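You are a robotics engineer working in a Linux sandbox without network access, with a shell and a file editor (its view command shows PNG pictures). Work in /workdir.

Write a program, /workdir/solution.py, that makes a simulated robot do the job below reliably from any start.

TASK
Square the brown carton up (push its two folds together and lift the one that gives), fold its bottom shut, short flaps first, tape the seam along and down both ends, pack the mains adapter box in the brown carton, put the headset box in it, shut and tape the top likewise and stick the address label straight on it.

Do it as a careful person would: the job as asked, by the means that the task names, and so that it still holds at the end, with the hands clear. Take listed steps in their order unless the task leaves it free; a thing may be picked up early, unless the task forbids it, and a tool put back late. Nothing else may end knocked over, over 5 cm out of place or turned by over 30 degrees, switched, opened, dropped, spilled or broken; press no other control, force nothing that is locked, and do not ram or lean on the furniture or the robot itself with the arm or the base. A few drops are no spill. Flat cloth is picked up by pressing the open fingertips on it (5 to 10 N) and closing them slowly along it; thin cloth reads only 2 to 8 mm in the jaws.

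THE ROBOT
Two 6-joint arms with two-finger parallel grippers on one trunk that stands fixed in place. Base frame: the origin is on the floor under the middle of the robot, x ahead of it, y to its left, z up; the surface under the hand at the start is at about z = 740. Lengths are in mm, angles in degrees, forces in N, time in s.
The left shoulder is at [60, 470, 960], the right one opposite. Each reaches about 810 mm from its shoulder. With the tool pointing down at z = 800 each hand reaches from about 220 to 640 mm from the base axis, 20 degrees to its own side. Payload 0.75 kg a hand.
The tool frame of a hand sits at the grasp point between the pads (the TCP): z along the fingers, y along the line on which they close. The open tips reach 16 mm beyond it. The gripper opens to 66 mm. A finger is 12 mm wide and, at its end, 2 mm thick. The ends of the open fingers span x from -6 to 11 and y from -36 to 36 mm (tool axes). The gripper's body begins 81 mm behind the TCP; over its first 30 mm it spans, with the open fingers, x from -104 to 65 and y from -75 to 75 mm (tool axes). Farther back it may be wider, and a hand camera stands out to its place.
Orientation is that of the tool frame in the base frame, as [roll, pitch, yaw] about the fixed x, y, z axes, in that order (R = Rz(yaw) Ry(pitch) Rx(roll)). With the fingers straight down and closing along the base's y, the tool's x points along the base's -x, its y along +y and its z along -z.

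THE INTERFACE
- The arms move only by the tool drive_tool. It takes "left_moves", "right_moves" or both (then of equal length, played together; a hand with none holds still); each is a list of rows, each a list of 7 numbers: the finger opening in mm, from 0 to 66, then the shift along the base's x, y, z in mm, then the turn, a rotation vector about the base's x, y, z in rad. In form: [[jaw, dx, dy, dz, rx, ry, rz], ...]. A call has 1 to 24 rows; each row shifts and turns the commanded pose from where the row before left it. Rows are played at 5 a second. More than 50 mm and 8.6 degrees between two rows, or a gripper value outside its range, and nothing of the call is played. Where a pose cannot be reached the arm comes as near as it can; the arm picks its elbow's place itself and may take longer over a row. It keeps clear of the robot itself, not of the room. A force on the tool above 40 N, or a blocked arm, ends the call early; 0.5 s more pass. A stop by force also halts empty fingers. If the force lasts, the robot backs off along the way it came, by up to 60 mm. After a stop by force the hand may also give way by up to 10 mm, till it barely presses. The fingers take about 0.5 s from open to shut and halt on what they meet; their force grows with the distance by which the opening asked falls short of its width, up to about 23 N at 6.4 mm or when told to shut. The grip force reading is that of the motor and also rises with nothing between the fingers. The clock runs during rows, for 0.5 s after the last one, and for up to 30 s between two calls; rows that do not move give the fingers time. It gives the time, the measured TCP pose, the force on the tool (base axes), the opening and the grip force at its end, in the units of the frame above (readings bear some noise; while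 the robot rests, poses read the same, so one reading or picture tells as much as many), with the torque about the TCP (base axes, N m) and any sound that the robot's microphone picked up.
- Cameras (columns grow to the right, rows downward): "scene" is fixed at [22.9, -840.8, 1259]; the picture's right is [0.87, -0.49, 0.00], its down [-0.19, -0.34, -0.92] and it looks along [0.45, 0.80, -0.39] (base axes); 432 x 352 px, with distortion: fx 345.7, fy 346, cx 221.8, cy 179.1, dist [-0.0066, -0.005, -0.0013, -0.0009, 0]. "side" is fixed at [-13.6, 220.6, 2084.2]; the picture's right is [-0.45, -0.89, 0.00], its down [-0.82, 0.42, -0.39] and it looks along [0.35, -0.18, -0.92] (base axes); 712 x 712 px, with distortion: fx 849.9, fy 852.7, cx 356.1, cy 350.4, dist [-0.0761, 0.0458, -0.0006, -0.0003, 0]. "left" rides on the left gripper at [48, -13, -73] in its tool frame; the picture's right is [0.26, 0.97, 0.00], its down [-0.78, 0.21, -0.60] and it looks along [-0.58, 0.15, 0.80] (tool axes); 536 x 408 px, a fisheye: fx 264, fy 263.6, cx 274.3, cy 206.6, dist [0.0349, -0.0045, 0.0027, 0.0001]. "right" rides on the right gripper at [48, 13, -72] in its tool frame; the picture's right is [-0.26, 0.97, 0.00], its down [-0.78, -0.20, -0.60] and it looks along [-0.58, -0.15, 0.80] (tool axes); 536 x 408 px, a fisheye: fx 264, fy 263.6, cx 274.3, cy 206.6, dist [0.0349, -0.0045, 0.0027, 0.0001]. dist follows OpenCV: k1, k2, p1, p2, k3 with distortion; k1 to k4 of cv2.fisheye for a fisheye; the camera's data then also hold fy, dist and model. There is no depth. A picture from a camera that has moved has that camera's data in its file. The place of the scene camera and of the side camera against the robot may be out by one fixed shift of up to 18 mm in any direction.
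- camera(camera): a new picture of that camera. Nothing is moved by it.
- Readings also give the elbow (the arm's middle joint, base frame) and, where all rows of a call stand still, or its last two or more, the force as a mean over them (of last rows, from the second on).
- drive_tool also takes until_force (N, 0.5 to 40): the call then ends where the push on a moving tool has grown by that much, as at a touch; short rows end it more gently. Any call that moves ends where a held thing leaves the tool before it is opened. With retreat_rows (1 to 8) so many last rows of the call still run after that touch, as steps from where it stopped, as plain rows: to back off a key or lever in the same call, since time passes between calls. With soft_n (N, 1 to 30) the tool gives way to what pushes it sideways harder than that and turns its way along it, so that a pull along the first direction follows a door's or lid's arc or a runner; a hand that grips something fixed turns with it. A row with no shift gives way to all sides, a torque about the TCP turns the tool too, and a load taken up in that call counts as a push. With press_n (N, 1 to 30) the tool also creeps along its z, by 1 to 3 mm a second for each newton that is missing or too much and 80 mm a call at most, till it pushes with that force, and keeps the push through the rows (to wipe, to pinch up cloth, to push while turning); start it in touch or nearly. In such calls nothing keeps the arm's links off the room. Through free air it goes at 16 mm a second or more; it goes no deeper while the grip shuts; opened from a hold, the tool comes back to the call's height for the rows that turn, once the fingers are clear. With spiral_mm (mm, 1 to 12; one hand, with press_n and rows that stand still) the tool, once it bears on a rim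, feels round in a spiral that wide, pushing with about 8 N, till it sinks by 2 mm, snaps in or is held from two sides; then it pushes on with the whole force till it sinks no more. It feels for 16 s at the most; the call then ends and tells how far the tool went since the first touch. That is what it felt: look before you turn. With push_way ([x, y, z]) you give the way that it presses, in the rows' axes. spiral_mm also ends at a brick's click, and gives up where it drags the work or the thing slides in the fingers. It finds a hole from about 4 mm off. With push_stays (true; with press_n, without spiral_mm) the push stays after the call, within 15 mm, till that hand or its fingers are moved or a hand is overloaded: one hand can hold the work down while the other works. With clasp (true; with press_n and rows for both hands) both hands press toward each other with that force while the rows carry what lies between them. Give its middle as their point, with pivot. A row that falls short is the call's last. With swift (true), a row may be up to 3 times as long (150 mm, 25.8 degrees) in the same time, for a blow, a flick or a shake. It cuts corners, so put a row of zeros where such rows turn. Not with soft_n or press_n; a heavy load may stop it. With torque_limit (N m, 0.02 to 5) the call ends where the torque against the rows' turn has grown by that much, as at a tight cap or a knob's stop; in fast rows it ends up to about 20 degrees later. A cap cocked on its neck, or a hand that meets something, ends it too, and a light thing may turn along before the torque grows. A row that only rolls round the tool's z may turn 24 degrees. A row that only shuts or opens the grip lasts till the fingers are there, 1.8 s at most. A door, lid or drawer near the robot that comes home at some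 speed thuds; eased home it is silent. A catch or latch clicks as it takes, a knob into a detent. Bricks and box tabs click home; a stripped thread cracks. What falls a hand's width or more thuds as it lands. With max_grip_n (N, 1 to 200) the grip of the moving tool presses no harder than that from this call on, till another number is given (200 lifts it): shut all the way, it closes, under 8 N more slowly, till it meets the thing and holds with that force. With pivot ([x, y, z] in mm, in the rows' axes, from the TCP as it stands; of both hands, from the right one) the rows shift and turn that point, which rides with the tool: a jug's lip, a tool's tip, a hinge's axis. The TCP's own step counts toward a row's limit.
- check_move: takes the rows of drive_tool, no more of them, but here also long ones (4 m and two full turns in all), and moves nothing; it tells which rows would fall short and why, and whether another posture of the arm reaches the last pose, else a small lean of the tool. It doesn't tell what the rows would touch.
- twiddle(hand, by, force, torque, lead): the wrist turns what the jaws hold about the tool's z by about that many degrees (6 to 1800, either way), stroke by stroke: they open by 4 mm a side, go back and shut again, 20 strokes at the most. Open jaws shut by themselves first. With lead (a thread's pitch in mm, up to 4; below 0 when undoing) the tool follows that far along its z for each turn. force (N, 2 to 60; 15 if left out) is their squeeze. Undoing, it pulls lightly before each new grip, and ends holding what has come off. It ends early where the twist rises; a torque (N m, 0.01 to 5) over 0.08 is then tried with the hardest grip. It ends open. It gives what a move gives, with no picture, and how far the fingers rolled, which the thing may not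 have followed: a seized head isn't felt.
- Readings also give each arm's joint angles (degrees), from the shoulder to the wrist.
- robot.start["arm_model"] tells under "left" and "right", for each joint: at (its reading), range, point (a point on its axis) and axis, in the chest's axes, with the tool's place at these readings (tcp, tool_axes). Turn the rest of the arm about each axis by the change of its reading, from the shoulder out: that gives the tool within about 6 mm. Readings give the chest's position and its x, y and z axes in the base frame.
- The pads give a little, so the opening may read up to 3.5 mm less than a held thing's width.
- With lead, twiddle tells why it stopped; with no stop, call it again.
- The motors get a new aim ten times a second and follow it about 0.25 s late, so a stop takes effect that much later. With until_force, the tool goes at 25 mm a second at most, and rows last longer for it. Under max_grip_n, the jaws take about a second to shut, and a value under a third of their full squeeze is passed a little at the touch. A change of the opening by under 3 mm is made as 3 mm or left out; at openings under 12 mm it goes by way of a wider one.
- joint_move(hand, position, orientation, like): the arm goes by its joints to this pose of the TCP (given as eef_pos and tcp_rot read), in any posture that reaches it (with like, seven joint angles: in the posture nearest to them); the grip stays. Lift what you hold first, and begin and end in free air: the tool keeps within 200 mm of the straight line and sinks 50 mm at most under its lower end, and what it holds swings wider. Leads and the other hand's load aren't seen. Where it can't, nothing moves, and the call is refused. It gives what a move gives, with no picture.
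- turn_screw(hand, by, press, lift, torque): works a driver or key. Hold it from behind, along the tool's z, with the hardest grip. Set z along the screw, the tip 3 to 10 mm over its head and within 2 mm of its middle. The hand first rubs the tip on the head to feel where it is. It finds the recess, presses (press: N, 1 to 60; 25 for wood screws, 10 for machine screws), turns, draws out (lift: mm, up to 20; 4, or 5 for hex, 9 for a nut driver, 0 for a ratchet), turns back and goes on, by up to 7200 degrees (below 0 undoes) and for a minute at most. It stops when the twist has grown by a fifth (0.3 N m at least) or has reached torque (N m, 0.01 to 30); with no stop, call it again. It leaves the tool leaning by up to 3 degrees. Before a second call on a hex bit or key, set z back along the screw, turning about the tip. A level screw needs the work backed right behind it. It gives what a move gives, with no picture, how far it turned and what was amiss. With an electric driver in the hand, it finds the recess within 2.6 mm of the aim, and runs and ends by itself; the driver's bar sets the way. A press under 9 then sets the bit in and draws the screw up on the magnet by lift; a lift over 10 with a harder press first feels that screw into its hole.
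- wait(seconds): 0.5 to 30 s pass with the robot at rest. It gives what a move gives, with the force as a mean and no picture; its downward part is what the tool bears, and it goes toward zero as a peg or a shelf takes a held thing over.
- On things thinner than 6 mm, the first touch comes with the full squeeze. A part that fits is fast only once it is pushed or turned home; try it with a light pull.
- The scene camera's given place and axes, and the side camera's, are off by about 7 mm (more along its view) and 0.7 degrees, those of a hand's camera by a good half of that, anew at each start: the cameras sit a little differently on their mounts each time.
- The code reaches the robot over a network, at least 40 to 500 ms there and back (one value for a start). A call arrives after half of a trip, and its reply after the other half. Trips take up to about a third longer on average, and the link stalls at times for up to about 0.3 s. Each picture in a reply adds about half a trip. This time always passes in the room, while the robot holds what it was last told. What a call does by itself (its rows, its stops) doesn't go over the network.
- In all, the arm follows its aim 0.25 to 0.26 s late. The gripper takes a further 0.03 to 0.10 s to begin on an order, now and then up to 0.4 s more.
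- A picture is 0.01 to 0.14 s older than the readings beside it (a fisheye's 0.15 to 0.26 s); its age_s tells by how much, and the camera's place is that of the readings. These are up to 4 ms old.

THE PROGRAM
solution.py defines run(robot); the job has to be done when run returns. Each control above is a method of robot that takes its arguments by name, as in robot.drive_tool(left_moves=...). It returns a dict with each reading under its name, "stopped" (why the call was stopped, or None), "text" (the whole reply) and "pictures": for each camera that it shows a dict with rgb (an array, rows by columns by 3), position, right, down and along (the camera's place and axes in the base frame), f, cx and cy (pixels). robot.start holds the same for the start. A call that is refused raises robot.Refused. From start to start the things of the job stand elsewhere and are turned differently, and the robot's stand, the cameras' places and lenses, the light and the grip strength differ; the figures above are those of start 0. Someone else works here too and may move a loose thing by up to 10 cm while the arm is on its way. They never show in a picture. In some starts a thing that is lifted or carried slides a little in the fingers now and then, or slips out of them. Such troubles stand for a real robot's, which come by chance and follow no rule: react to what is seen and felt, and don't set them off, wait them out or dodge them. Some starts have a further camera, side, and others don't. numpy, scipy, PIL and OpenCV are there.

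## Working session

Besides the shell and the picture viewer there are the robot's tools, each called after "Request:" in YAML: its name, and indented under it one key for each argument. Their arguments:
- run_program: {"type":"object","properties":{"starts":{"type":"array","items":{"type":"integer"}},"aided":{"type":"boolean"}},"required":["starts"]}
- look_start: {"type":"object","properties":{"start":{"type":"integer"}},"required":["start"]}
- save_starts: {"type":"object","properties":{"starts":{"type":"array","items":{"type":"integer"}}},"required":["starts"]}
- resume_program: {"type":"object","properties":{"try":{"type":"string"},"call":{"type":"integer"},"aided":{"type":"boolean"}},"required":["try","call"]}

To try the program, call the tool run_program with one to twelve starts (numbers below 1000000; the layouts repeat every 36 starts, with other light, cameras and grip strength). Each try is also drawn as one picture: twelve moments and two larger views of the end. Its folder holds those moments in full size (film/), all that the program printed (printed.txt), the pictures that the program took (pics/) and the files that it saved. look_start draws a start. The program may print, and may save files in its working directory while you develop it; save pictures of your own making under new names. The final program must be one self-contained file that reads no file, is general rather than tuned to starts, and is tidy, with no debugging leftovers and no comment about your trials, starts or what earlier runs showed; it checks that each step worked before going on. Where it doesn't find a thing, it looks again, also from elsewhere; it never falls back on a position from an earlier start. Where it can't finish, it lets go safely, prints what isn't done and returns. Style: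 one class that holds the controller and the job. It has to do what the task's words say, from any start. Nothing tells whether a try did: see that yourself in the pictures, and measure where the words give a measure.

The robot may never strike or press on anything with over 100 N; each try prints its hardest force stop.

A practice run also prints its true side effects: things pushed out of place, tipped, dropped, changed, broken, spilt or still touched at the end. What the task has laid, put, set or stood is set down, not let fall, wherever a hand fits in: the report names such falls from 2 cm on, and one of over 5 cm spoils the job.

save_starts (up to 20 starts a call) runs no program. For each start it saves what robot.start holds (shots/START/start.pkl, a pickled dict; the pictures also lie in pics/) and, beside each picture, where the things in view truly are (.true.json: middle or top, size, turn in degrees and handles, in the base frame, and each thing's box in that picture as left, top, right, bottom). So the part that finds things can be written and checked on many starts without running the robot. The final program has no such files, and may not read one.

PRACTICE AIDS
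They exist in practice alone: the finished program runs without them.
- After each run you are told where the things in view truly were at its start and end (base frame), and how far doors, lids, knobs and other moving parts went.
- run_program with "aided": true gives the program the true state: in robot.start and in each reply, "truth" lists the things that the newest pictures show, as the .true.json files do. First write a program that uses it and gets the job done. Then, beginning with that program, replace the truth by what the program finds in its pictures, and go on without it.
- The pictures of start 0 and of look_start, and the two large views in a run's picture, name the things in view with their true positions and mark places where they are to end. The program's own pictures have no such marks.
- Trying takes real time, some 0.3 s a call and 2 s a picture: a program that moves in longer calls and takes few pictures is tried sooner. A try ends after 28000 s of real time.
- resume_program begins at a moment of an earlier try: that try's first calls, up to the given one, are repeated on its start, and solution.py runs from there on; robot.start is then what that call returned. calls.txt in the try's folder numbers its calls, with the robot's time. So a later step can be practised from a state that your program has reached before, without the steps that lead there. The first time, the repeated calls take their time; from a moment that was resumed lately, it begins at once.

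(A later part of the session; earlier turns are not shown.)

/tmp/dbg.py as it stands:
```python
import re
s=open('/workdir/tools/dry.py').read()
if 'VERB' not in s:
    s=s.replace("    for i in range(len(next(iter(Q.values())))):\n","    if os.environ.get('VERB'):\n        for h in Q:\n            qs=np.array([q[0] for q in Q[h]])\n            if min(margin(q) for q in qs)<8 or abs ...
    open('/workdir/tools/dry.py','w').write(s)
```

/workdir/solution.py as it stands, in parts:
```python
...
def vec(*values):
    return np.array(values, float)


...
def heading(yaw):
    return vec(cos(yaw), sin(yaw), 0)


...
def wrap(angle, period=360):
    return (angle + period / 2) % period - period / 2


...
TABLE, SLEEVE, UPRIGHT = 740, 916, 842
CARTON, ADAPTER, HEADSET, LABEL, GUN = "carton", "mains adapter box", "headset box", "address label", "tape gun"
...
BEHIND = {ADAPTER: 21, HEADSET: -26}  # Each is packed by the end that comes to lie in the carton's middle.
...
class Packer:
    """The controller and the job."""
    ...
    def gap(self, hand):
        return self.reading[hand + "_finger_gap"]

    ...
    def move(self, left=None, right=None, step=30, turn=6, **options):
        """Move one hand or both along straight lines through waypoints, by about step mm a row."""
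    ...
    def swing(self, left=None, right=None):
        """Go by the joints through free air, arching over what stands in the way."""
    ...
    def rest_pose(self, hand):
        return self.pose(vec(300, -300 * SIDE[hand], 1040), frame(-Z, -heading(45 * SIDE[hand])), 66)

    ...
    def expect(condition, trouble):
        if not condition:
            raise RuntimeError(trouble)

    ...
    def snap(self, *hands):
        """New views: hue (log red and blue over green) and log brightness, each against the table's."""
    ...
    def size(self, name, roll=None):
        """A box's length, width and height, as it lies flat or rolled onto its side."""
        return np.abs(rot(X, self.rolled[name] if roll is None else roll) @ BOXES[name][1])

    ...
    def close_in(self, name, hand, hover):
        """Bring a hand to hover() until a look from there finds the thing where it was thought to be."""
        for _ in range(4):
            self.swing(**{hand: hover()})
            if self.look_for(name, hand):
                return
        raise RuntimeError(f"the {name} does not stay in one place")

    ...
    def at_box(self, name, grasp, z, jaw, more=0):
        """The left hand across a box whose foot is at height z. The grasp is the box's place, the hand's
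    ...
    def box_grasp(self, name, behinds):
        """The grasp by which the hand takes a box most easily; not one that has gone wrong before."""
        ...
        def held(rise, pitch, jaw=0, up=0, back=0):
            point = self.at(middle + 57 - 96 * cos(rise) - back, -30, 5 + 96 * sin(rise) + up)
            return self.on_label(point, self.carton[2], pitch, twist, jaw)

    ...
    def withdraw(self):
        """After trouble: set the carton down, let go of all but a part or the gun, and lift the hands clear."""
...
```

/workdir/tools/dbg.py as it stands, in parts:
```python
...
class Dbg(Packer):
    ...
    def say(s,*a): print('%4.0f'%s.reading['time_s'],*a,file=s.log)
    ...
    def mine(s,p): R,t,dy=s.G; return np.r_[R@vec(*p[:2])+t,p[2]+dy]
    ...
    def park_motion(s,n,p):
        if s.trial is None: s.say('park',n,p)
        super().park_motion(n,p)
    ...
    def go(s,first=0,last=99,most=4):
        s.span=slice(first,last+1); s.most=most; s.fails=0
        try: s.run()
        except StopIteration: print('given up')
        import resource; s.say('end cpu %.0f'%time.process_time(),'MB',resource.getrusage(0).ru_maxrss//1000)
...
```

```bash
cd /workdir && cat tools/dbg.py | cut -c1-200; sed -n 136,156p solution.py; sed -n 225,372p solution.py; sed -n 1545,1583p solution.py; sed -n 1770,1824p solution.py
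```

```text
"""dev subclass: logs pictures+truth, checkpoints, watchdog"""
import sys,os,pickle,time,glob,threading,traceback; sys.path.insert(0,'/workdir/src')
import main; from main import *
np.set_printoptions(precision=1,suppress=True,linewidth=200)
def watchdog(limit):
    def end(): print('WATCHDOG'); sys.stdout.flush(); os._exit(3)
    t=threading.Timer(limit,end); t.daemon=True; t.start()
class Spy:
    def __init__(s,robot,owner): s._r=robot; s._o=owner; s.start=robot.start; s.Refused=robot.Refused
    def __getattr__(s,n):
        def call(**k):
            r=getattr(s._r,n)(**k); s._o.calls+=1
            for t in r.get('truth') or []: s._o.T[t['name'].replace('brown carton ','').replace('brown ','')]=dict(t,t=r.get('time_s',s._o.reading['time_s']))
            return r
        return call
class Dbg(Packer):
    def __init__(s,robot,limit=900,load=None):
        watchdog(limit); s.T={}; s.calls=0; s.n=0; s.log=open('log.txt','w',buffering=1)
        if load is None: pickle.dump(robot.start,open('start.pkl','wb')); super().__init__(Spy(robot,s))
        else: s.restore(robot,load)
    def restore(s,robot,load):
        s.__dict__.update(pickle.load(open(glob.glob('/workdir/runs/%s/ck_%s.pkl'%load)[0],'rb'))); s.robot=Spy(robot,s); s.reading=robot.start
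    def ck(s,name):
        pickle.dump({k:v for k,v in s.__dict__.items() if k not in('robot','reading','log','trace','pics')},open('ck_%s.pkl'%name,'wb')); s.say('ck',name,'call',s.calls)
    def say(s,*a): print('%4.0f'%s.reading['time_s'],*a,file=s.log)
    def develop(s,hand,rgb,read):
        v=super().develop(hand,rgb,read); s.n+=1; v['n']=s.n
        pickle.dump(dict(hand=hand,rgb=cv2.imencode('.png',np.ascontiguousarray(rgb))[1],read=read,T=dict(s.T),t=s.reading['time_s'],by=[f.name for f in traceback.extract_stack() if f.filename.endswit
            state={k:getattr(s,k) for k in('offset','mount','tint','top','carton','things','grip')}),open('v%03d.pkl'%s.n,'wb'))
        return v
    # ---- truth logging
    G=(np.eye(2),np.zeros(2),0.)
    def mine(s,p): R,t,dy=s.G; return np.r_[R@vec(*p[:2])+t,p[2]+dy]
    def true_carton(s):
        T=s.T; c=(vec(*T['carton']['centre'])+vec(*T['back wall']['centre']))/2
        return s.mine(np.r_[c[:2],T['carton']['yaw']]),c[2]
    def flaps(s): return ' '.join('%s%.0f'%(''.join(w[0] for w in k.split()[:2]),v['now']) for k,v in sorted(s.T.items(),key=lambda kv:kv[0].split()[1:]+[kv[0]]) if 'now' in v and ('flap' in k or k=='
    def shot(s,tag,cams=('scene',)):
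        if s.trial is not None: return
        for c in cams:
            if c in s.robot.start["pictures"] or c!="side": cv2.imwrite('s%03d_%s_%s.jpg'%(s.calls,tag,c),s.robot.camera(camera=c)['pictures'][c]['rgb'][...,::-1])
        try: c,z=s.true_carton(); s.say(' .',tag,c,'z%.0f'%z,'tilt',s.T['carton']['tilt'],s.flaps(),s.heard[-60:]); s.heard=''
        except KeyError: s.say(' .',tag)
    def calibrate(s,views):
        super().calibrate(views)
        if 'back wall' in s.T:
            c=s.true_carton()[0]; dy=wrap(s.carton[2]-c[2],180); R=rot(Z,dy)[:2,:2]; s.G=(R,s.carton[:2]-R@c[:2],dy); s.say('calib',s.offset,'gauge',s.G[1],'%.1f'%dy)
    def look_at_carton(s,*a,**k):
        try: return super().look_at_carton(*a,**k)
        finally:
            try: c,z=s.true_carton(); e=s.carton[:3]-c; e[2]=wrap(e[2],180); s.say('look',s.carton.round(),'err',e,'z%.0f'%z,s.flaps(),'fit',s.lastfit)
            except KeyError: s.say('look',s.carton.round(),'fit',s.lastfit)
    def fit(s,*a,**k): r=super().fit(*a,**k); s.lastfit=(r[1],round(r[2],2)); return r
    def find(s,name,*a,**k):
        p=super().find(name,*a,**k); t=s.T.get('blue tape gun' if name==GUN else name)
        e=None if p is None or t is None else p-s.mine(vec(*t['centre'][:2],t['yaw']+90*(name==LABEL)))
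        if e is not None: e[2]=wrap(e[2],180)
        s.say('find',name,p,'err',e,s.lastfit); return p
    def inspect_tape(s):
        r=super().inspect_tape(); s.say('tape',*[''.join('?' if x!=x else str(int(np.clip(x*20+.5,0,9))) for x in a) for a in r],s.flaps(),s.lastfit); return r
    def make_plan(s): t=time.process_time(); r=super().make_plan(); s.say('plan',s.plan,'edge',s.edge,'cpu %.0f'%(time.process_time()-t)); return r
    def measure_grip(s):
        try: super().measure_grip()
        finally:
            p,R=s.grip; s.say('grip',p,'beta %.1f'%math.degrees(math.asin(R[0,2])),'y',R[:,1].round(2).tolist(),s.lastfit)
    trace=(); pics=('scene',)
    def play(s,paths,**k):
        try: super().play(paths,**k)
        finally:
            st=[f for f in traceback.extract_stack() if f.filename.endswith('main.py')]; w=[f for f in st if f.name in s.trace]
            if w:
                loc=lambda v:np.array([v@s.along,v@s.across,v[2]]).round().astype(int)
                def one(h):
                    p,R=s.tool(h); return '%s tip%s lag%s F%s g%.1f'%(h[0],loc(s.fingertip(h)-s.at(0,0,0)),loc(p+R@TIP-s.fingertip(h)),loc(vec(*s.reading[h+'_ft_force'])),s.gap(h))
                line=' | '.join(map(one,paths)); heard=s.heard[-30:]; s.heard=''
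                if w[-1].name in s.pics:
                    cv2.imwrite('s%03d_L%d.jpg'%(s.calls,w[-1].lineno),s.robot.camera(camera='scene')['pictures']['scene']['rgb'][...,::-1])
                    try: e=-s.err(s.carton); line+=' C%s %s'%(np.r_[loc(np.r_[e[:2],0])[:2],round(e[2])].astype(int),s.flaps())
                    except TypeError: pass
                    g=s.T.get('blue tape gun')
                    if w[-1].name=='tape_motion' and g and g.get('handles') and s.reading['time_s']-g['t']<1:
                        h=g['handles'][0]; h=h if isinstance(h,list) else h.get('centre') or h.get('point') or h.get('position'); c=s.true_carton()[0]; ac=heading(c[2]+90)*np.sign(heading(c[2]+90)@s.a
                        M=lambda p:(np.r_[s.mine(np.r_[p[:2],0])[:2]-c[:2],0])@ac
                        line=line.replace(' C[',' G[b%.0f lean%.0f t%d] C['%(M(g['centre'])+1.48*(M(g['centre'])-M(h)),math.degrees((M(g['centre'])-M(h))/95),g['tilt']))
                s.say('  L%d'%w[-1].lineno,line,heard)
    adopt=True
    def err(s,carton):
        try: e=carton[:3]-s.true_carton()[0]; e[2]=wrap(e[2],180); return e
        except KeyError: return None
    def glance(s,hands=HANDS,**k):
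        if s.trial is not None: return
        was=s.carton; who=traceback.extract_stack()[-2].name
        try: super().glance(hands,**k); ok=''
        except RuntimeError:
            ok='REJECT'
            if s.adopt: raise
        finally: s.say('glance',who,s.lastcarton[0].round(),'err',s.err(s.lastcarton[0]),'was',s.err(was),s.lastcarton[1:],s.flaps())
        if not s.adopt and not(who=='take' and was[6]>80) and norm(was[:2]-s.carton[:2])<15: s.assume(was,s.top)
    def fit_carton(s,*a,**k): r=super().fit_carton(*a,**k); s.lastcarton=(r[0],r[1],round(r[2],2)); s.lastfit=s.lastcarton[1:]; return r
    def lag(s,hand):
        l=super().lag(hand)
        if s.trial is None and not s.trace: s.say('  lag',hand,vec(l@s.along,l@s.across,l[2]),'at',((s.goal[hand][0]-s.at(0,0,0))@rot(Z,s.carton[2])).round(),s.heard[-30:]); s.heard=''
        return l
    def is_packed(s,name): r=super().is_packed(name); t=s.T.get(name,{}); s.say('packed',name,r,((vec(*t['centre'])-s.at(0,0,0))@rot(Z,s.carton[2])).round() if t else '',t.get('yaw'),t.get('tilt')); r
    def plan_opening(s,**k): r=super().plan_opening(**k); s.say('opening',s.plan['opening'],{k[:5]:round(v) for k,v in s.clearances(r).items() if v<25}); return r
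    def park_motion(s,n,p):
        if s.trial is None: s.say('park',n,p)
        super().park_motion(n,p)
    def attempt(s,name,step):
        try: step()
        except Exception as e:
            s.say('FAIL',name,repr(e),[(f.name,f.lineno) for f in traceback.extract_tb(e.__traceback__) if f.filename.endswith('main.py')],'call',s.calls); print('FAIL',name,repr(e)[:120]); s.shot('fa
            s.fails=getattr(s,'fails',0)+1
            if s.fails>=s.most or not isinstance(e,(RuntimeError,s.robot.Refused)): raise StopIteration
            return False
        names=[n for n,_ in Packer.steps(s)]
        if name in names: s.ck(str(names.index(name)))
        return True
    def steps(s): return super().steps()[s.span]
    def go(s,first=0,last=99,most=4):
        s.span=slice(first,last+1); s.most=most; s.fails=0
        try: s.run()
        except StopIteration: print('given up')
        import resource; s.say('end cpu %.0f'%time.process_time(),'MB',resource.getrusage(0).ru_maxrss//1000)
def hook(name):
    def f(s,*a,**k):
        r=getattr(Packer,name)(s,*a,**k); s.shot(name); return r
    setattr(Dbg,name,f)
for name in'take_box'.split(): hook(name)
    def __init__(self, robot):
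        self.robot = robot
        self.reading = robot.start
        self.heard = ""
        self.offset = {hand: np.zeros(6) for hand in HANDS}
        self.goal, self.aim, self.sent, self.push, self.drift, self.lens, self.mount, self.tint = ({} for _ in range(8))
        self.jaw, self.held = dict.fromkeys(HANDS, 66.0), dict.fromkeys(HANDS)
        for hand in HANDS:
            self.resync(hand)
            self.set_up_camera(hand)
        self.trial = None
        self.things, self.plan = {}, {}
        self.rolled = dict.fromkeys(ROLLS, 0)
        self.failed_grasps, self.behind = [], 0
        self.edge, self.bare, self.backdrop = None, None, None
        self.top, self.carton, self.along, self.across = None, None, X, Y
        self.grip, self.gun_home, self.gun_astray, self.taped, self.label_pulled = None, None, False, set(), False

    # ---------------------------------------------------------------- kinematics

    @staticmethod
        self.drift[hand] = np.clip(self.drift[hand] + change / 0.1, -1, 1)
        self.aim[hand], self.push[hand] = q, push
        return self.tool(hand, q - self.offset[hand] + bend + sag + friction * self.drift[hand])

    # ---------------------------------------------------------------- moving

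    @staticmethod
    def pose(point, axes, jaw, force=NOUGHT, part=TIP):
        """A waypoint that brings a part of the tool to a point and pushes there with a force."""
        return point, axes, part, jaw, force

    def shifted(self, hand, shift, jaw=None):
        point, axes, part, opening, _ = self.goal[hand]
        return point + shift, axes, part, opening if jaw is None else jaw, NOUGHT

    def lag(self, hand):
        """The way from where the hand's working part is to where it is aimed."""
        if self.trial is not None:
            return NOUGHT
        position, axes = self.tool(hand, self.joints(hand))
        return self.goal[hand][0] - position - axes @ self.goal[hand][2]

    def note(self, reply):
        self.reading = reply
        self.heard += reply.get("heard") or ""

    def resync(self, hand):
        self.aim[hand], self.push[hand], self.drift[hand] = self.joints(hand), np.zeros(6), np.zeros(6)
        self.sent[hand] = self.tool(hand, self.aim[hand] - self.offset[hand])
        self.goal[hand] = self.pose(*self.tool(hand), self.jaw[hand], part=NOUGHT)

    def anchor(self, hand, waypoint):
        """Go to a pose in free air by an absolute move, from which later rows are counted."""
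        q = self.solve(hand, *waypoint[:3], self.aim[hand])[0]
        position, axes = self.sent[hand] = self.command(hand, q, np.zeros(6))
        self.goal[hand], read = waypoint, q - self.offset[hand]
        self.note(self.robot.joint_move(
            hand=hand, position=position.tolist(), like=np.insert(read, 2, 0).tolist(),
            orientation=Rotation.from_matrix(axes).as_euler("xyz", degrees=True).tolist()))

    def play(self, paths, **options):
        """Drive the hands through lists of (joint angles, jaw, push)."""
        for first in range(0, max(map(len, paths.values())), 24):
            rows = {hand + "_moves": [self.row(hand, *point) for point in path[first:first + 24]]
                    for hand, path in paths.items()}
            self.note(self.robot.drive_tool(**rows, **options))
            trouble = self.reading["stopped"] or next((key for key in self.reading if "out of reach" in key), None)
            if trouble:
                for hand in HANDS:
                    self.resync(hand)
                    if hand in paths and "left the tool" in trouble:
                        self.held[hand] = None
                raise RuntimeError(f"a move was cut short ({trouble})")

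    def row(self, hand, q, jaw, push):
        position, axes = self.command(hand, q, push)
        was_position, was_axes = self.sent[hand]
        shift, turn = position - was_position, rotvec(axes @ was_axes.T)
        shift, turn = unit(shift) * min(norm(shift), 49.5), unit(turn) * min(norm(turn), 0.149)
        self.sent[hand] = was_position + shift, Rotation.from_rotvec(turn).as_matrix() @ was_axes
        self.jaw[hand] = jaw
        return [float(jaw), *shift.tolist(), *turn.tolist()]

    def move(self, left=None, right=None, step=30, turn=6, **options):
        """Move one hand or both along straight lines through waypoints, by about step mm a row."""
        routes = {hand: route if isinstance(route, list) else [route]
                  for hand, route in zip(HANDS, (left, right)) if route is not None}
        if self.trial is not None:
            for hand, route in routes.items():
                for waypoint in route:
                    self.imagine(hand, waypoint, self.aim[hand])
            return
        last = {hand: self.goal[hand] for hand in routes}
        paths = {hand: [(self.aim[hand],)] for hand in routes}
        for goals in zip(*routes.values()):
            legs = {hand: (last[hand], goal, rotvec(goal[1] @ last[hand][1].T)) for hand, goal in zip(routes, goals)}
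            count = math.ceil(max(max(norm(b[0] - b[1] @ b[2] - a[0] + a[1] @ a[2]) / step, norm(b[4] - a[4]) / 2.5,
                                      math.degrees(norm(spin)) / turn, 1) for a, b, spin in legs.values()) - 1e-6)
            for hand, (a, b, spin) in legs.items():
                for t in np.arange(1, count + 1) / count:
                    point, part, force = (a[i] + t * (b[i] - a[i]) for i in (0, 2, 4))
                    axes = rot(spin, t * math.degrees(norm(spin))) @ a[1]
                    before = paths[hand][-1][0]
                    q = self.solve(hand, point, axes, part, before)[0]
                    self.expect(np.abs(q - before).max() < 60 or abs(q[4]) < 12, f"the {hand} wrist would whirl")
                    paths[hand].append((q, b[3], np.r_[force, cross(axes @ part, force) / 1000]))
                last[hand] = b
        self.goal.update(last)
        self.play(self.smoothed(paths), **options)

    @staticmethod
    def smoothed(paths):
        """The paths without their first points, and with further points where a joint has far to go."""
        finer = {hand: [] for hand in paths}
        for legs in zip(*(zip(path, path[1:]) for path in paths.values())):
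            count = int(max(np.abs(b[0] - a[0]).max() for a, b in legs) // 25) + 1
            for hand, (a, b) in zip(paths, legs):
                finer[hand] += [(a[0] + (b[0] - a[0]) * (i + 1) / count, *b[1:]) for i in range(count)]
        return finer

    def both(self, waypoint, stages, **options):
        """Move both hands through waypoint(hand, *stage) for each stage."""
        self.move(*([waypoint(hand, *stage) for stage in stages] for hand in HANDS), **options)

    def ease(self, *hands):
        """Aim pressing hands at where they have come to, so that they push with their force and no more."""
        self.move(**{hand: (self.goal[hand][0] - self.lag(hand), *self.goal[hand][1:]) for hand in hands})

    def swing(self, left=None, right=None):
        """Go by the joints through free air, arching over what stands in the way."""
        goals = {hand: goal for hand, goal in zip(HANDS, (left, right)) if goal is not None}
        if self.trial is not None:
            for hand, goal in goals.items():
                self.imagine(hand, goal, None)
            return
        curves = {hand: self.arch(hand, self.solve(hand, *goal[:3])[0]) for hand, goal in goals.items()}
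        count = 1
        for hand, curve in curves.items():
            qs = np.array([curve(t) for t in np.linspace(0, 1, 13)])
            poses = [self.tool(hand, q) for q in qs]
            count = max(count, 12 * np.abs(np.diff(qs, axis=0)).max() / 9, *(
                12 * max(norm(b[0] - a[0]) / 34, norm(rotvec(b[1] @ a[1].T)) / 0.12) for a, b in zip(poses, poses[1:])))
        times = np.arange(1, math.ceil(count) + 1) / math.ceil(count)
        self.goal.update(goals)
        self.play({hand: [(curve(t), goals[hand][3], np.zeros(6)) for t in times] for hand, curve in curves.items()})

    def arch(self, hand, goal):
        start, load = self.aim[hand], [HELD_LABEL] if self.held[hand] == LABEL else []

        def curve(height):
            return lambda t: start + t * (goal - start) - vec(0, height * sin(180 * t), 0, 0, 0, 0)

        def cost(height):
            points = np.vstack([self.hand_points(hand, curve(height)(t), 66, load) for t in np.linspace(0.1, 0.9, 13)])
            return 0.3 * height + sum(max(0, 30 - room) for room in self.clearances(points, True).values())

        return curve(min(range(0, 41 if len(load) else 25, 4), key=cost))

    def settle(self):
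        self.note(self.robot.wait(seconds=0.5))

    def rest_pose(self, hand):
        return self.pose(vec(300, -300 * SIDE[hand], 1040), frame(-Z, -heading(45 * SIDE[hand])), 66)

    @staticmethod
    def expect(condition, trouble):
        if not condition:
            raise RuntimeError(trouble)
        self.settle_on("top", closings, top, vec(370, -95, -48), vec(25, 25, 3), ignore=BOXES)
        return np.vstack(rooms + [self.plan_standing(self.plan["opening"][:3], parking=PARKING)])

    def parking_place(self, name, room):
        """A bare part of the table, outside the given room, from which a box can be taken again, and its cost."""
        def is_free(place):
            foot = placed(grid(*[np.linspace(-0.5, 0.5, 4)] * 2, (0.5,)) * self.size(name), place, TABLE)
            cells = np.clip(np.round((foot[:, :2] - (XS[0], YS[0])) / 10), 0, (len(XS) - 1, len(YS) - 1)).astype(int)
            return (self.bare[tuple(cells.T)].all() and low.query(foot)[0].min() > ROOM + 8
                    and all(gap > 15 for other, gap in self.clearances(foot).items() if other != name))

        low = KDTree(np.minimum(room[room[:, 2] < TABLE + 36 + ROOM], (math.inf, math.inf, TABLE + 18)))
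        places = filter(is_free, grid(XS[8:60:2], YS[80::2], range(-135, 91, 22)))
        return self.choose(places, lambda place: self.pick_motion(name, np.r_[place, 0, BEHIND[name]]),
                           lambda place: norm(place - (350, 300, -40)) / 70,
                           ignore=[name], with_carton=True, beside=self.plan["packing"])[:2]

    # ---------------------------------------------------------------- the job

    def park(self, name, place):
        self.swing(right=self.rest_pose("right"))
        if self.held["left"] != name:
            self.take_box(name, (0, -12, 12, -24, 24))
        self.things[name] = place
        self.park_motion(name, place)

    def clear_the_way(self):
        for name, hand in ((ADAPTER, "left"), (HEADSET, "left"), (LABEL, "left"), (GUN, "right")):
            if name not in self.things:
                self.look_for(name, hand)
        room = self.make_plan()
        for name in sorted(BOXES, key=lambda name: name != self.held["left"]):
            clearance = -ROOM if self.held["left"] == name else self.clearances(room)[name]
            staying = max(0, ROOM - clearance, 30 - 4 * clearance) + self.pick_cost(name, beside=self.plan["packing"])
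            if staying > PARKING:
                place, cost = self.parking_place(name, room)
                if cost < staying:
                    self.park(name, place)


    def recover(self):
        self.withdraw()
        if self.plan and not self.held["left"]:
            self.look_at_carton(skew=10, long=15, short=15 if max(self.carton[4::2]) < 25 else 0.1)

    def finish(self):
        if self.held["left"] in BOXES:
            room = np.vstack([part for _, part in self.carton_shape(self.carton)])
            self.park(self.held["left"], self.parking_place(self.held["left"], room)[0])
        if self.held["left"] == LABEL:
            self.swing(self.at_feeder(self.plan["label"], 0, 100, 0))
            self.move([self.at_feeder(self.plan["label"], back, 8, jaw) for back, jaw in ((0, 0), (0, 12), (50, 12))],
                      step=8)
        self.swing(*map(self.rest_pose, HANDS))

    def attempt(self, name, step):
        try:
            step()
            return True
        except (RuntimeError, ValueError, LookupError, self.robot.Refused) as trouble:
            print(f"Could not {name}: {trouble}.")
            return False

    def steps(self):
        return [("look over the table", self.survey),
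                ("make room", self.clear_the_way),
                ("open the carton", self.open_carton),
                ("stand it up", self.stand_carton),
                ("square it", self.square_carton),
                ("fold the short bottom flaps", lambda: self.shut_short_flaps(self.plan["bottom"])),
                ("shut and tape the bottom", self.shut_and_tape),
                ("turn the carton over", self.turn_over),
                ("spread its top flaps", self.open_mouth),
                (f"pack the {ADAPTER}", lambda: self.pack(ADAPTER)),
                (f"pack the {HEADSET}", lambda: self.pack(HEADSET)),
                ("fold the short top flaps", lambda: self.shut_short_flaps(self.plan["top"])),
                ("shut and tape the top", self.shut_and_tape),
                ("stick the label on", self.stick_label)]

    def run(self):
        """Do the steps in order; a step that fails is tried again after a new look."""
        steps, failures = self.steps(), 0
        while steps and failures < 5:
            if self.attempt(*steps[0]):
                steps, failures = steps[1:], 0
            else:
                failures += 1
                self.attempt("recover", self.recover)
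        self.attempt("withdraw the hands", self.finish)
        print("Not done: " + "; ".join(name for name, _ in steps) + "." if steps else "The job is done.")


def run(robot):
    Packer(robot).run()
```

```bash
cd /workdir && cat > tools/grasp_test.py <<'E'
import sys; sys.path.insert(0,'/workdir/tools')
from dbg import *
class T(Dbg):
    def find(s,name,*a,**k): return Packer.find(s,name,*a,**k)
    def lag(s,h): return Packer.lag(s,h)
    def truth(s,name):
        t=s.T[name]; return s.mine(vec(*t['centre'][:2],t['yaw'])),t['tilt']
    def take_box(s,name,behinds):
        s.close_in(name,"left",lambda: s.at_box(name,s.box_grasp(name,behinds),TABLE+100,66))
        first=s.lastfit
        grasp=s.box_grasp(name,behinds); ac=heading(grasp[2]+90)[:2]; al=heading(grasp[2])[:2]
        s.swing(s.at_box(name,grasp,TABLE+100,66))
        line='%s g%s %s'%(name[:4],grasp.round(),first)
        for z in (70,42):
            s.move(s.at_box(name,grasp,TABLE+z,66),step=15)
            p=s.find(name,s.snap('left'),s.things[name])
            if p is None: line+=' | z%d none %s'%(z,s.lastfit)
            else: line+=' | z%d ac%.1f al%.1f yaw%.1f lag%.1f %s'%(z,(p-grasp[:3])[:2]@ac,(p-grasp[:3])[:2]@al,wrap(p[2]-grasp[2],180),s.lag('left')[:2]@ac,s.lastfit)
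        before=s.truth(name)[0]
        s.move(s.at_box(name,grasp,TABLE,66),step=10)
        s.snap('left'); line+=' | low lag%.1f z%.1f'%(s.lag('left')[:2]@ac,s.lag('left')[2])
        s.move([s.at_box(name,grasp,TABLE,0)]*3,step=10)
        s.snap('left'); after,tilt=s.truth(name)
        s.say(line,'| was off by ac%.1f yaw%.1f tilt%.0f gap%.0f lag%.1f'%((before-after)[:2]@ac,wrap(before[2]-after[2],180),tilt,s.gap('left'),s.lag('left')[:2]@ac))
        s.expect(abs(s.gap("left")-s.size(name)[1])<8,'miss')
        s.held["left"],s.behind=name,grasp[4]; s.used=grasp
        s.move(s.at_box(name,grasp,TABLE+170,0),step=12)
    def again(s,name):
        s.swing(right=s.rest_pose('right'))
        s.take_box(name,[BEHIND[name]])
        s.things[name]=s.used[:3].copy(); s.park_motion(name,s.used[:3])
    def steps(s):
        return Packer.steps(s)[:2]+[('again',lambda n=n:s.again(n)) for n in (HEADSET,ADAPTER,HEADSET)]
    def recover(s): s.withdraw()
def run(robot):
    d=T(robot,520); d.trace=(); d.pics=(); d.go(most=4)
E
cp tools/grasp_test.py solution.py
```

```text
(no output)
```

Request:
run_program:
  starts: [299,288,248,274,296,293]
  aided: true

```text
start 299: the program ran to its end; ended at 178 s after 116 calls; force stops 0; side effects: none; picture: runs/106_start299/film.png
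truly, at the start (base frame, mm): brown carton middle [458.0, -62.0, 742.0], turned -104.0 degrees; mains adapter box middle [365.0, 193.0, 758.0], turned -94.0 degrees; brown carton inside top [415.0, -51.0, 818.0], turned -104.0 degrees; headset box middle [477.0, 166.0, 756.0], turned 45.0 degrees; address label middle [617.0, 112.0, 815.0], turned -123.0 degrees; brown carton back bottom flap middle [335.0, -185.0, 751.0], turned to 0.0 degrees (shut 90.0, open 0.0); brown carton left bottom flap middle [385.0, -7.0, 748.0], turned to 0.0 degrees (shut 90.0, open 0.0); brown carton front bottom flap middle [372.0, -40.0, 742.0], turned to 0.0 degrees (shut 90.0, open 0.0); brown carton back wall middle [421.0, -207.0, 751.0], turned to 178.0 degrees (shut 90.0, open 0.0); brown carton left wall middle [467.0, -28.0, 748.0], turned to 2.0 degrees (shut 90.0, open 0.0); brown carton back top flap middle [507.0, -229.0, 751.0], turned to 0.0 degrees (shut 90.0, open 0.0); brown carton left top flap middle [549.0, -49.0, 748.0], turned to 0.0 degrees (shut 90.0, open 0.0); brown carton front top flap middle [544.0, -84.0, 742.0], turned to 0.0 degrees (shut 90.0, open 0.0); label feeder middle [639.0, 97.0, 777.0], turned -123.0 degrees
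truly, at the end (base frame, mm): brown carton middle [458.0, -62.0, 742.0], turned -104.0 degrees; mains adapter box middle [363.0, 193.0, 758.0], turned -94.0 degrees; brown carton inside top [415.0, -51.0, 818.0], turned -104.0 degrees; headset box middle [592.0, 263.0, 756.0], turned 85.0 degrees; address label middle [617.0, 112.0, 815.0], turned -123.0 degrees; brown carton back bottom flap middle [335.0, -185.0, 751.0], turned to 0.0 degrees (shut 90.0, open 0.0); brown carton back wall middle [421.0, -207.0, 751.0], turned to 178.0 degrees (shut 90.0, open 0.0); brown carton back top flap middle [507.0, -229.0, 751.0], turned to 0.0 degrees (shut 90.0, open 0.0); brown carton front bottom flap middle [372.0, -40.0, 742.0], turned to 0.0 degrees (shut 90.0, open 0.0); brown carton left bottom flap middle [385.0, -7.0, 748.0], turned to 0.0 degrees (shut 90.0, open 0.0); brown carton left wall middle [467.0, -28.0, 748.0], turned to 2.0 degrees (shut 90.0, open 0.0)
truly, parts that move: brown carton back bottom flap turns from 90 (shut) to 0 (open) degrees: 0 at the start, 0 to 0 on the way, 0 at the end; brown carton left bottom flap turns from 90 (shut) to 0 (open) degrees: 0 at the start, 0 to 0 on the way, 0 at the end; brown carton front bottom flap turns from 90 (shut) to 0 (open) degrees: 0 at the start, 0 to 0 on the way, 0 at the end; brown carton back wall turns from 90 (shut) to 0 (open) degrees: 178 at the start, 178 to 178 on the way, 178 at the end; brown carton left wall turns from 90 (shut) to 0 (open) degrees: 2 at the start, 2 to 2 on the way, 2 at the end; brown carton back top flap turns from 90 (shut) to 0 (open) degrees: 0 at the start, 0 to 0 on the way, 0 at the end; brown carton left top flap turns from 90 (shut) to 0 (open) degrees: 0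 at the start, 0 to 0 on the way, 0 at the end; brown carton front top flap turns from 90 (shut) to 0 (open) degrees: 0 at the start, 0 to 0 on the way, 0 at the end
The job is done.

start 288: the program ran to its end; ended at 138 s after 114 calls; force stops 0; side effects: none; picture: runs/106_start288/film.png
truly, at the start (base frame, mm): brown carton middle [471.0, -62.0, 742.0], turned -88.0 degrees; mains adapter box middle [308.0, 115.0, 758.0], turned 91.0 degrees; brown carton inside top [427.0, -64.0, 818.0], turned -88.0 degrees; headset box middle [404.0, 240.0, 756.0], turned 153.0 degrees; address label middle [583.0, 140.0, 815.0], turned -76.0 degrees; brown carton front bottom flap middle [383.0, -65.0, 742.0], turned to 0.0 degrees (shut 90.0, open 0.0); brown carton back bottom flap middle [389.0, -215.0, 751.0], turned to 0.0 degrees (shut 90.0, open 0.0); brown carton left bottom flap middle [385.0, -30.0, 748.0], turned to 0.0 degrees (shut 90.0, open 0.0); brown carton back wall middle [478.0, -211.0, 751.0], turned to 178.0 degrees (shut 90.0, open 0.0); brown carton left wall middle [470.0, -27.0, 748.0], turned to 2.0 degrees (shut 90.0, open 0.0); brown carton right bottom flap middle [394.0, -250.0, 744.0], turned to -0.0 degrees (shut 90.0, open 0.0); brown carton front top flap middle [560.0, -58.0, 742.0], turned to 0.0 degrees (shut 90.0, open 0.0); brown carton left top flap middle [555.0, -23.0, 748.0], turned to 0.0 degrees (shut 90.0, open 0.0); brown carton back top flap middle [566.0, -208.0, 751.0], turned to 0.0 degrees (shut 90.0, open 0.0); label feeder middle [608.0, 146.0, 777.0], turned -76.0 degrees
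truly, at the end (base frame, mm): brown carton middle [471.0, -62.0, 742.0], turned -88.0 degrees; mains adapter box middle [302.0, 305.0, 758.0], turned 178.0 degrees; brown carton inside top [427.0, -64.0, 818.0], turned -88.0 degrees; headset box middle [405.0, 242.0, 756.0], turned 153.0 degrees; address label middle [583.0, 140.0, 815.0], turned -76.0 degrees; brown carton back bottom flap middle [389.0, -215.0, 751.0], turned to 0.0 degrees (shut 90.0, open 0.0); brown carton right bottom flap middle [394.0, -250.0, 744.0], turned to -0.0 degrees (shut 90.0, open 0.0); brown carton back wall middle [478.0, -211.0, 751.0], turned to 178.0 degrees (shut 90.0, open 0.0); brown carton front bottom flap middle [383.0, -65.0, 742.0], turned to 0.0 degrees (shut 90.0, open 0.0); brown carton back top flap middle [566.0, -208.0, 751.0], turned to 0.0 degrees (shut 90.0, open 0.0); brown carton left bottom flap middle [385.0, -30.0, 748.0], turned to 0.0 degrees (shut 90.0, open 0.0); blue tape gun middle [516.0, -510.0, 769.0], turned -1.0 degrees; label feeder middle [608.0, 146.0, 777.0], turned -76.0 degrees; brown carton left wall middle [470.0, -27.0, 748.0], turned to 2.0 degrees (shut 90.0, open 0.0)
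truly, parts that move: brown carton front bottom flap turns from 90 (shut) to 0 (open) degrees: 0 at the start, 0 to 0 on the way, 0 at the end; brown carton back bottom flap turns from 90 (shut) to 0 (open) degrees: 0 at the start, 0 to 0 on the way, 0 at the end; brown carton left bottom flap turns from 90 (shut) to 0 (open) degrees: 0 at the start, 0 to 0 on the way, 0 at the end; brown carton back wall turns from 90 (shut) to 0 (open) degrees: 178 at the start, 178 to 178 on the way, 178 at the end; brown carton left wall turns from 90 (shut) to 0 (open) degrees: 2 at the start, 2 to 2 on the way, 2 at the end; brown carton right bottom flap turns from 90 (shut) to 0 (open) degrees: -0 at the start, -0 to -0 on the way, -0 at the end; brown carton front top flap turns from 90 (shut) to 0 (open) degrees: 0 at the start, 0 to 0 on the way, 0 at the end; brown carton left top flap turns from 90 (shut) to 0 (open) degrees: 0 at the start, 0 to 0 on the way, 0 at the end
The job is done.

start 248: the program ran to its end; ended at 157 s after 114 calls; force stops 0; side effects: none; picture: runs/106_start248/film.png
truly, at the start (base frame, mm): mains adapter box middle [359.0, 309.0, 758.0], turned 146.0 degrees; brown carton inside top [444.0, -2.0, 818.0], turned -136.0 degrees; headset box middle [400.0, 183.0, 756.0], turned 143.0 degrees; address label middle [521.0, 241.0, 815.0], turned -74.0 degrees; label feeder middle [546.0, 248.0, 777.0], turned -74.0 degrees; brown carton back bottom flap middle [306.0, -74.0, 751.0], turned to 0.0 degrees (shut 90.0, open 0.0); brown carton right bottom flap middle [284.0, -102.0, 744.0], turned to -0.0 degrees (shut 90.0, open 0.0); brown carton back wall middle [368.0, -138.0, 751.0], turned to 178.0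 degrees (shut 90.0, open 0.0); brown carton right wall middle [343.0, -163.0, 744.0], turned to 2.0 degrees (shut 90.0, open 0.0); brown carton left bottom flap middle [441.0, 52.0, 748.0], turned to 0.0 degrees (shut 90.0, open 0.0); brown carton front bottom flap middle [413.0, 30.0, 742.0], turned to 0.0 degrees (shut 90.0, open 0.0); brown carton back top flap middle [430.0, -202.0, 751.0], turned to 0.0 degrees (shut 90.0, open 0.0); brown carton right top flap middle [402.0, -223.0, 744.0], turned to -0.0 degrees (shut 90.0, open 0.0); brown carton left wall middle [501.0, -9.0, 748.0], turned to 2.0 degrees (shut 90.0, open 0.0); brown carton front top flap middle [537.0, -97.0, 742.0], turned to 0.0 degrees (shut 90.0, open 0.0); brown carton left top flap middle [560.0, -70.0, 748.0], turned to 0.0 degrees (shut 90.0, open 0.0)
truly, at the end (base frame, mm): mains adapter box middle [359.0, 307.0, 758.0], turned 146.0 degrees; brown carton inside top [444.0, -2.0, 818.0], turned -136.0 degrees; headset box middle [459.0, 353.0, 756.0], turned -95.0 degrees; address label middle [521.0, 241.0, 815.0], turned -74.0 degrees; brown carton right top flap middle [402.0, -223.0, 744.0], turned to -0.0 degrees (shut 90.0, open 0.0); brown carton right wall middle [343.0, -163.0, 744.0], turned to 2.0 degrees (shut 90.0, open 0.0); brown carton back top flap middle [430.0, -202.0, 751.0], turned to 0.0 degrees (shut 90.0, open 0.0); brown carton back wall middle [368.0, -138.0, 751.0], turned to 178.0 degrees (shut 90.0, open 0.0); brown carton right bottom flap middle [284.0, -102.0, 744.0], turned to -0.0 degrees (shut 90.0, open 0.0); label feeder middle [546.0, 248.0, 777.0], turned -74.0 degrees; blue tape gun middle [516.0, -366.0, 769.0], turned 8.0 degrees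; brown carton back bottom flap middle [306.0, -74.0, 751.0], turned to 0.0 degrees (shut 90.0, open 0.0); brown carton left bottom flap middle [441.0, 52.0, 748.0], turned to 0.0 degrees (shut 90.0, open 0.0); brown carton front bottom flap middle [413.0, 30.0, 742.0], turned to 0.0 degrees (shut 90.0, open 0.0); brown carton front top flap middle [537.0, -97.0, 742.0], turned to 0.0 degrees (shut 90.0, open 0.0)
truly, parts that move: brown carton back bottom flap turns from 90 (shut) to 0 (open) degrees: 0 at the start, 0 to 0 on the way, 0 at the end; brown carton right bottom flap turns from 90 (shut) to 0 (open) degrees: -0 at the start, -0 to -0 on the way, -0 at the end; brown carton back wall turns from 90 (shut) to 0 (open) degrees: 178 at the start, 178 to 178 on the way, 178 at the end; brown carton right wall turns from 90 (shut) to 0 (open) degrees: 2 at the start, 2 to 2 on the way, 2 at the end; brown carton left bottom flap turns from 90 (shut) to 0 (open) degrees: 0 at the start, 0 to 0 on the way, 0 at the end; brown carton front bottom flap turns from 90 (shut) to 0 (open) degrees: 0 at the start, 0 to 0 on the way, 0 at the end; brown carton back top flap turns from 90 (shut) to 0 (open) degrees: 0 at the start, 0 to 0 on the way, 0 at the end; brown carton right top flap turns from 90 (shut) to 0 (open) degrees: -0 at the start, -0 to -0 on the way, -0 at the end
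The job is done.

start 274: the program ran to its end; ended at 240 s after 170 calls; force stops 0; side effects: none; picture: runs/106_start274/film.png
truly, at the start (base frame, mm): brown carton middle [394.0, -227.0, 742.0], turned -75.0 degrees; mains adapter box middle [349.0, 101.0, 758.0], turned 153.0 degrees; brown carton inside top [351.0, -238.0, 818.0], turned -75.0 degrees; headset box middle [454.0, -26.0, 756.0], turned -113.0 degrees; address label middle [570.0, 36.0, 815.0], turned -80.0 degrees; brown carton front bottom flap middle [308.0, -250.0, 742.0], turned to 0.0 degrees (shut 90.0, open 0.0); brown carton left bottom flap middle [302.0, -215.0, 748.0], turned to 0.0 degrees (shut 90.0, open 0.0); brown carton left wall middle [384.0, -193.0, 748.0], turned to 2.0 degrees (shut 90.0, open 0.0); brown carton back bottom flap middle [347.0, -395.0, 751.0], turned to 0.0 degrees (shut 90.0, open 0.0); brown carton back wall middle [432.0, -372.0, 751.0], turned to 178.0 degrees (shut 90.0, open 0.0); brown carton left top flap middle [467.0, -171.0, 748.0], turned to 0.0 degrees (shut 90.0, open 0.0); brown carton front top flap middle [479.0, -204.0, 742.0], turned to 0.0 degrees (shut 90.0, open 0.0); brown carton back top flap middle [518.0, -349.0, 751.0], turned to 0.0 degrees (shut 90.0, open 0.0); label feeder middle [596.0, 40.0, 777.0], turned -80.0 degrees; blue tape gun middle [492.0, -560.0, 769.0], turned 24.0 degrees
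truly, at the end (base frame, mm): mains adapter box middle [441.0, 219.0, 758.0], turned 176.0 degrees; brown carton inside top [353.0, -238.0, 818.0], turned -76.0 degrees; headset box middle [539.0, 195.0, 756.0], turned 63.0 degrees; address label middle [570.0, 36.0, 815.0], turned -80.0 degrees; brown carton front bottom flap middle [310.0, -249.0, 742.0], turned to 0.0 degrees (shut 90.0, open 0.0); brown carton left bottom flap middle [305.0, -214.0, 748.0], turned to 0.0 degrees (shut 90.0, open 0.0); brown carton back bottom flap middle [346.0, -395.0, 751.0], turned to 0.0 degrees (shut 90.0, open 0.0); brown carton left wall middle [388.0, -194.0, 748.0], turned to 2.0 degrees (shut 90.0, open 0.0); brown carton back wall middle [432.0, -373.0, 751.0], turned to 178.0 degrees (shut 90.0, open 0.0); brown carton left top flap middle [470.0, -173.0, 748.0], turned to 0.0 degrees (shut 90.0, open 0.0); brown carton front top flap middle [482.0, -207.0, 742.0], turned to 0.0 degrees (shut 90.0, open 0.0); brown carton back top flap middle [518.0, -352.0, 751.0], turned to 0.0 degrees (shut 90.0, open 0.0); blue tape gun middle [492.0, -560.0, 769.0], turned 24.0 degrees
truly, parts that move: brown carton front bottom flap turns from 90 (shut) to 0 (open) degrees: 0 at the start, 0 to 0 on the way, 0 at the end; brown carton left bottom flap turns from 90 (shut) to 0 (open) degrees: 0 at the start, 0 to 0 on the way, 0 at the end; brown carton left wall turns from 90 (shut) to 0 (open) degrees: 2 at the start, 2 to 2 on the way, 2 at the end; brown carton back bottom flap turns from 90 (shut) to 0 (open) degrees: 0 at the start, 0 to 0 on the way, 0 at the end; brown carton back wall turns from 90 (shut) to 0 (open) degrees: 178 at the start, 178 to 178 on the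 way, 178 at the end; brown carton left top flap turns from 90 (shut) to 0 (open) degrees: 0 at the start, 0 to 0 on the way, 0 at the end; brown carton front top flap turns from 90 (shut) to 0 (open) degrees: 0 at the start, 0 to 0 on the way, 0 at the end; brown carton back top flap turns from 90 (shut) to 0 (open) degrees: 0 at the start, 0 to 0 on the way, 0 at the end
FAIL make room RuntimeError('miss')
The job is done.

start 296: the program ran to its end; ended at 154 s after 114 calls; force stops 0; side effects: none; picture: runs/106_start296/film.png
truly, at the start (base frame, mm): brown carton middle [305.0, -71.0, 742.0], turned -88.0 degrees; mains adapter box middle [255.0, 135.0, 758.0], turned 106.0 degrees; brown carton inside top [261.0, -72.0, 818.0], turned -88.0 degrees; headset box middle [452.0, 126.0, 756.0], turned 28.0 degrees; address label middle [389.0, 295.0, 815.0], turned -79.0 degrees; brown carton left wall middle [304.0, -36.0, 748.0], turned to 2.0 degrees (shut 90.0, open 0.0); brown carton left bottom flap middle [219.0, -38.0, 748.0], turned to 0.0 degrees (shut 90.0, open 0.0); brown carton front bottom flap middle [216.0, -73.0, 742.0], turned to 0.0 degrees (shut 90.0, open 0.0); label feeder middle [414.0, 300.0, 777.0], turned -79.0 degrees; brown carton back wall middle [309.0, -221.0, 751.0], turned to 178.0 degrees (shut 90.0, open 0.0); brown carton back bottom flap middle [220.0, -223.0, 751.0], turned to 0.0 degrees (shut 90.0, open 0.0); brown carton left top flap middle [389.0, -34.0, 748.0], turned to 0.0 degrees (shut 90.0, open 0.0); brown carton front top flap middle [394.0, -69.0, 742.0], turned to 0.0 degrees (shut 90.0, open 0.0); brown carton right wall middle [310.0, -256.0, 744.0], turned to 2.0 degrees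 (shut 90.0, open 0.0); brown carton right bottom flap middle [225.0, -258.0, 744.0], turned to -0.0 degrees (shut 90.0, open 0.0); brown carton back top flap middle [398.0, -218.0, 751.0], turned to 0.0 degrees (shut 90.0, open 0.0)
truly, at the end (base frame, mm): mains adapter box middle [257.0, 304.0, 758.0], turned 111.0 degrees; brown carton inside top [261.0, -72.0, 818.0], turned -88.0 degrees; headset box middle [453.0, 126.0, 756.0], turned 29.0 degrees; address label middle [389.0, 295.0, 815.0], turned -79.0 degrees; label feeder middle [414.0, 300.0, 777.0], turned -79.0 degrees; brown carton right wall middle [310.0, -256.0, 744.0], turned to 2.0 degrees (shut 90.0, open 0.0); brown carton back wall middle [309.0, -221.0, 751.0], turned to 178.0 degrees (shut 90.0, open 0.0); brown carton right bottom flap middle [225.0, -258.0, 744.0], turned to -0.0 degrees (shut 90.0, open 0.0); brown carton back bottom flap middle [220.0, -223.0, 751.0], turned to 0.0 degrees (shut 90.0, open 0.0); brown carton right top flap middle [395.0, -254.0, 744.0], turned to -0.0 degrees (shut 90.0, open 0.0); brown carton back top flap middle [398.0, -218.0, 751.0], turned to 0.0 degrees (shut 90.0, open 0.0); brown carton front bottom flap middle [216.0, -73.0, 742.0], turned to 0.0 degrees (shut 90.0, open 0.0); brown carton front top flap middle [394.0, -69.0, 742.0], turned to 0.0 degrees (shut 90.0, open 0.0); brown carton left wall middle [304.0, -36.0, 748.0], turned to 2.0 degrees (shut 90.0, open 0.0); blue tape gun middle [514.0, -478.0, 769.0], turned 24.0 degrees; brown carton left bottom flap middle [219.0, -38.0, 748.0], turned to 0.0 degrees (shut 90.0, open 0.0)
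truly, parts that move: brown carton left wall turns from 90 (shut) to 0 (open) degrees: 2 at the start, 2 to 2 on the way, 2 at the end; brown carton left bottom flap turns from 90 (shut) to 0 (open) degrees: 0 at the start, 0 to 0 on the way, 0 at the end; brown carton front bottom flap turns from 90 (shut) to 0 (open) degrees: 0 at the start, 0 to 0 on the way, 0 at the end; brown carton back wall turns from 90 (shut) to 0 (open) degrees: 178 at the start, 178 to 178 on the way, 178 at the end; brown carton back bottom flap turns from 90 (shut) to 0 (open) degrees: 0 at the start, 0 to 0 on the way, 0 at the end; brown carton left top flap turns from 90 (shut) to 0 (open) degrees: 0 at the start, 0 to 0 on the way, 0 at the end; brown carton front top flap turns from 90 (shut) to 0 (open) degrees: 0 at the start, 0 to 0 on the way, 0 at the end; brown carton right wall turns from 90 (shut) to 0 (open) degrees: 2 at the start, 2 to 2 on the way, 2 at the end
The job is done.

start 293: the program ran to its end; ended at 220 s after 144 calls; force stops 0; side effects: none; picture: runs/106_start293/film.png
truly, at the start (base frame, mm): brown carton middle [431.0, 9.0, 742.0], turned -100.0 degrees; mains adapter box middle [254.0, 137.0, 758.0], turned 49.0 degrees; brown carton inside top [387.0, 17.0, 818.0], turned -100.0 degrees; headset box middle [270.0, 258.0, 756.0], turned 178.0 degrees; address label middle [538.0, 208.0, 815.0], turned -76.0 degrees; brown carton back bottom flap middle [318.0, -123.0, 751.0], turned to 0.0 degrees (shut 90.0, open 0.0); brown carton front bottom flap middle [343.0, 24.0, 742.0], turned to 0.0 degrees (shut 90.0, open 0.0); brown carton back wall middle [406.0, -138.0, 751.0], turned to 178.0 degrees (shut 90.0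, open 0.0); brown carton left bottom flap middle [353.0, 58.0, 748.0], turned to 0.0 degrees (shut 90.0, open 0.0); brown carton left wall middle [437.0, 44.0, 748.0], turned to 2.0 degrees (shut 90.0, open 0.0); label feeder middle [563.0, 214.0, 777.0], turned -76.0 degrees; brown carton back top flap middle [493.0, -153.0, 751.0], turned to 0.0 degrees (shut 90.0, open 0.0); brown carton front top flap middle [519.0, -6.0, 742.0], turned to 0.0 degrees (shut 90.0, open 0.0); brown carton left top flap middle [521.0, 30.0, 748.0], turned to 0.0 degrees (shut 90.0, open 0.0); leaflet middle [735.0, -126.0, 873.0], turned -89.0 degrees
truly, at the end (base frame, mm): brown carton middle [431.0, 9.0, 742.0], turned -100.0 degrees; mains adapter box middle [332.0, 350.0, 758.0], turned 133.0 degrees; brown carton inside top [387.0, 17.0, 818.0], turned -100.0 degrees; headset box middle [235.0, 210.0, 756.0], turned 179.0 degrees; address label middle [538.0, 208.0, 815.0], turned -76.0 degrees; blue tape gun middle [400.0, -438.0, 769.0], turned 33.0 degrees; brown carton right bottom flap middle [316.0, -159.0, 744.0], turned to -0.0 degrees (shut 90.0, open 0.0); brown carton back bottom flap middle [318.0, -123.0, 751.0], turned to 0.0 degrees (shut 90.0, open 0.0); brown carton back wall middle [406.0, -138.0, 751.0], turned to 178.0 degrees (shut 90.0, open 0.0); brown carton back top flap middle [493.0, -153.0, 751.0], turned to 0.0 degrees (shut 90.0, open 0.0); label feeder middle [563.0, 214.0, 777.0], turned -76.0 degrees; brown carton left bottom flap middle [353.0, 58.0, 748.0], turned to 0.0 degrees (shut 90.0, open 0.0); brown carton front bottom flap middle [343.0, 24.0, 742.0], turned to 0.0 degrees (shut 90.0, open 0.0); brown carton left wall middle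 [437.0, 44.0, 748.0], turned to 2.0 degrees (shut 90.0, open 0.0)
truly, parts that move: brown carton back bottom flap turns from 90 (shut) to 0 (open) degrees: 0 at the start, 0 to 0 on the way, 0 at the end; brown carton front bottom flap turns from 90 (shut) to 0 (open) degrees: 0 at the start, 0 to 0 on the way, 0 at the end; brown carton back wall turns from 90 (shut) to 0 (open) degrees: 178 at the start, 178 to 178 on the way, 178 at the end; brown carton left bottom flap turns from 90 (shut) to 0 (open) degrees: 0 at the start, 0 to 0 on the way, 0 at the end; brown carton left wall turns from 90 (shut) to 0 (open) degrees: 2 at the start, 2 to 2 on the way, 2 at the end; brown carton back top flap turns from 90 (shut) to 0 (open) degrees: 0 at the start, 0 to 0 on the way, 0 at the end; brown carton front top flap turns from 90 (shut) to 0 (open) degrees: 0 at the start, 0 to 0 on the way, 0 at the end; brown carton left top flap turns from 90 (shut) to 0 (open) degrees: 0 at the start, 0 to 0 on the way, 0 at the end
FAIL again RuntimeError('miss')
The job is done.
```

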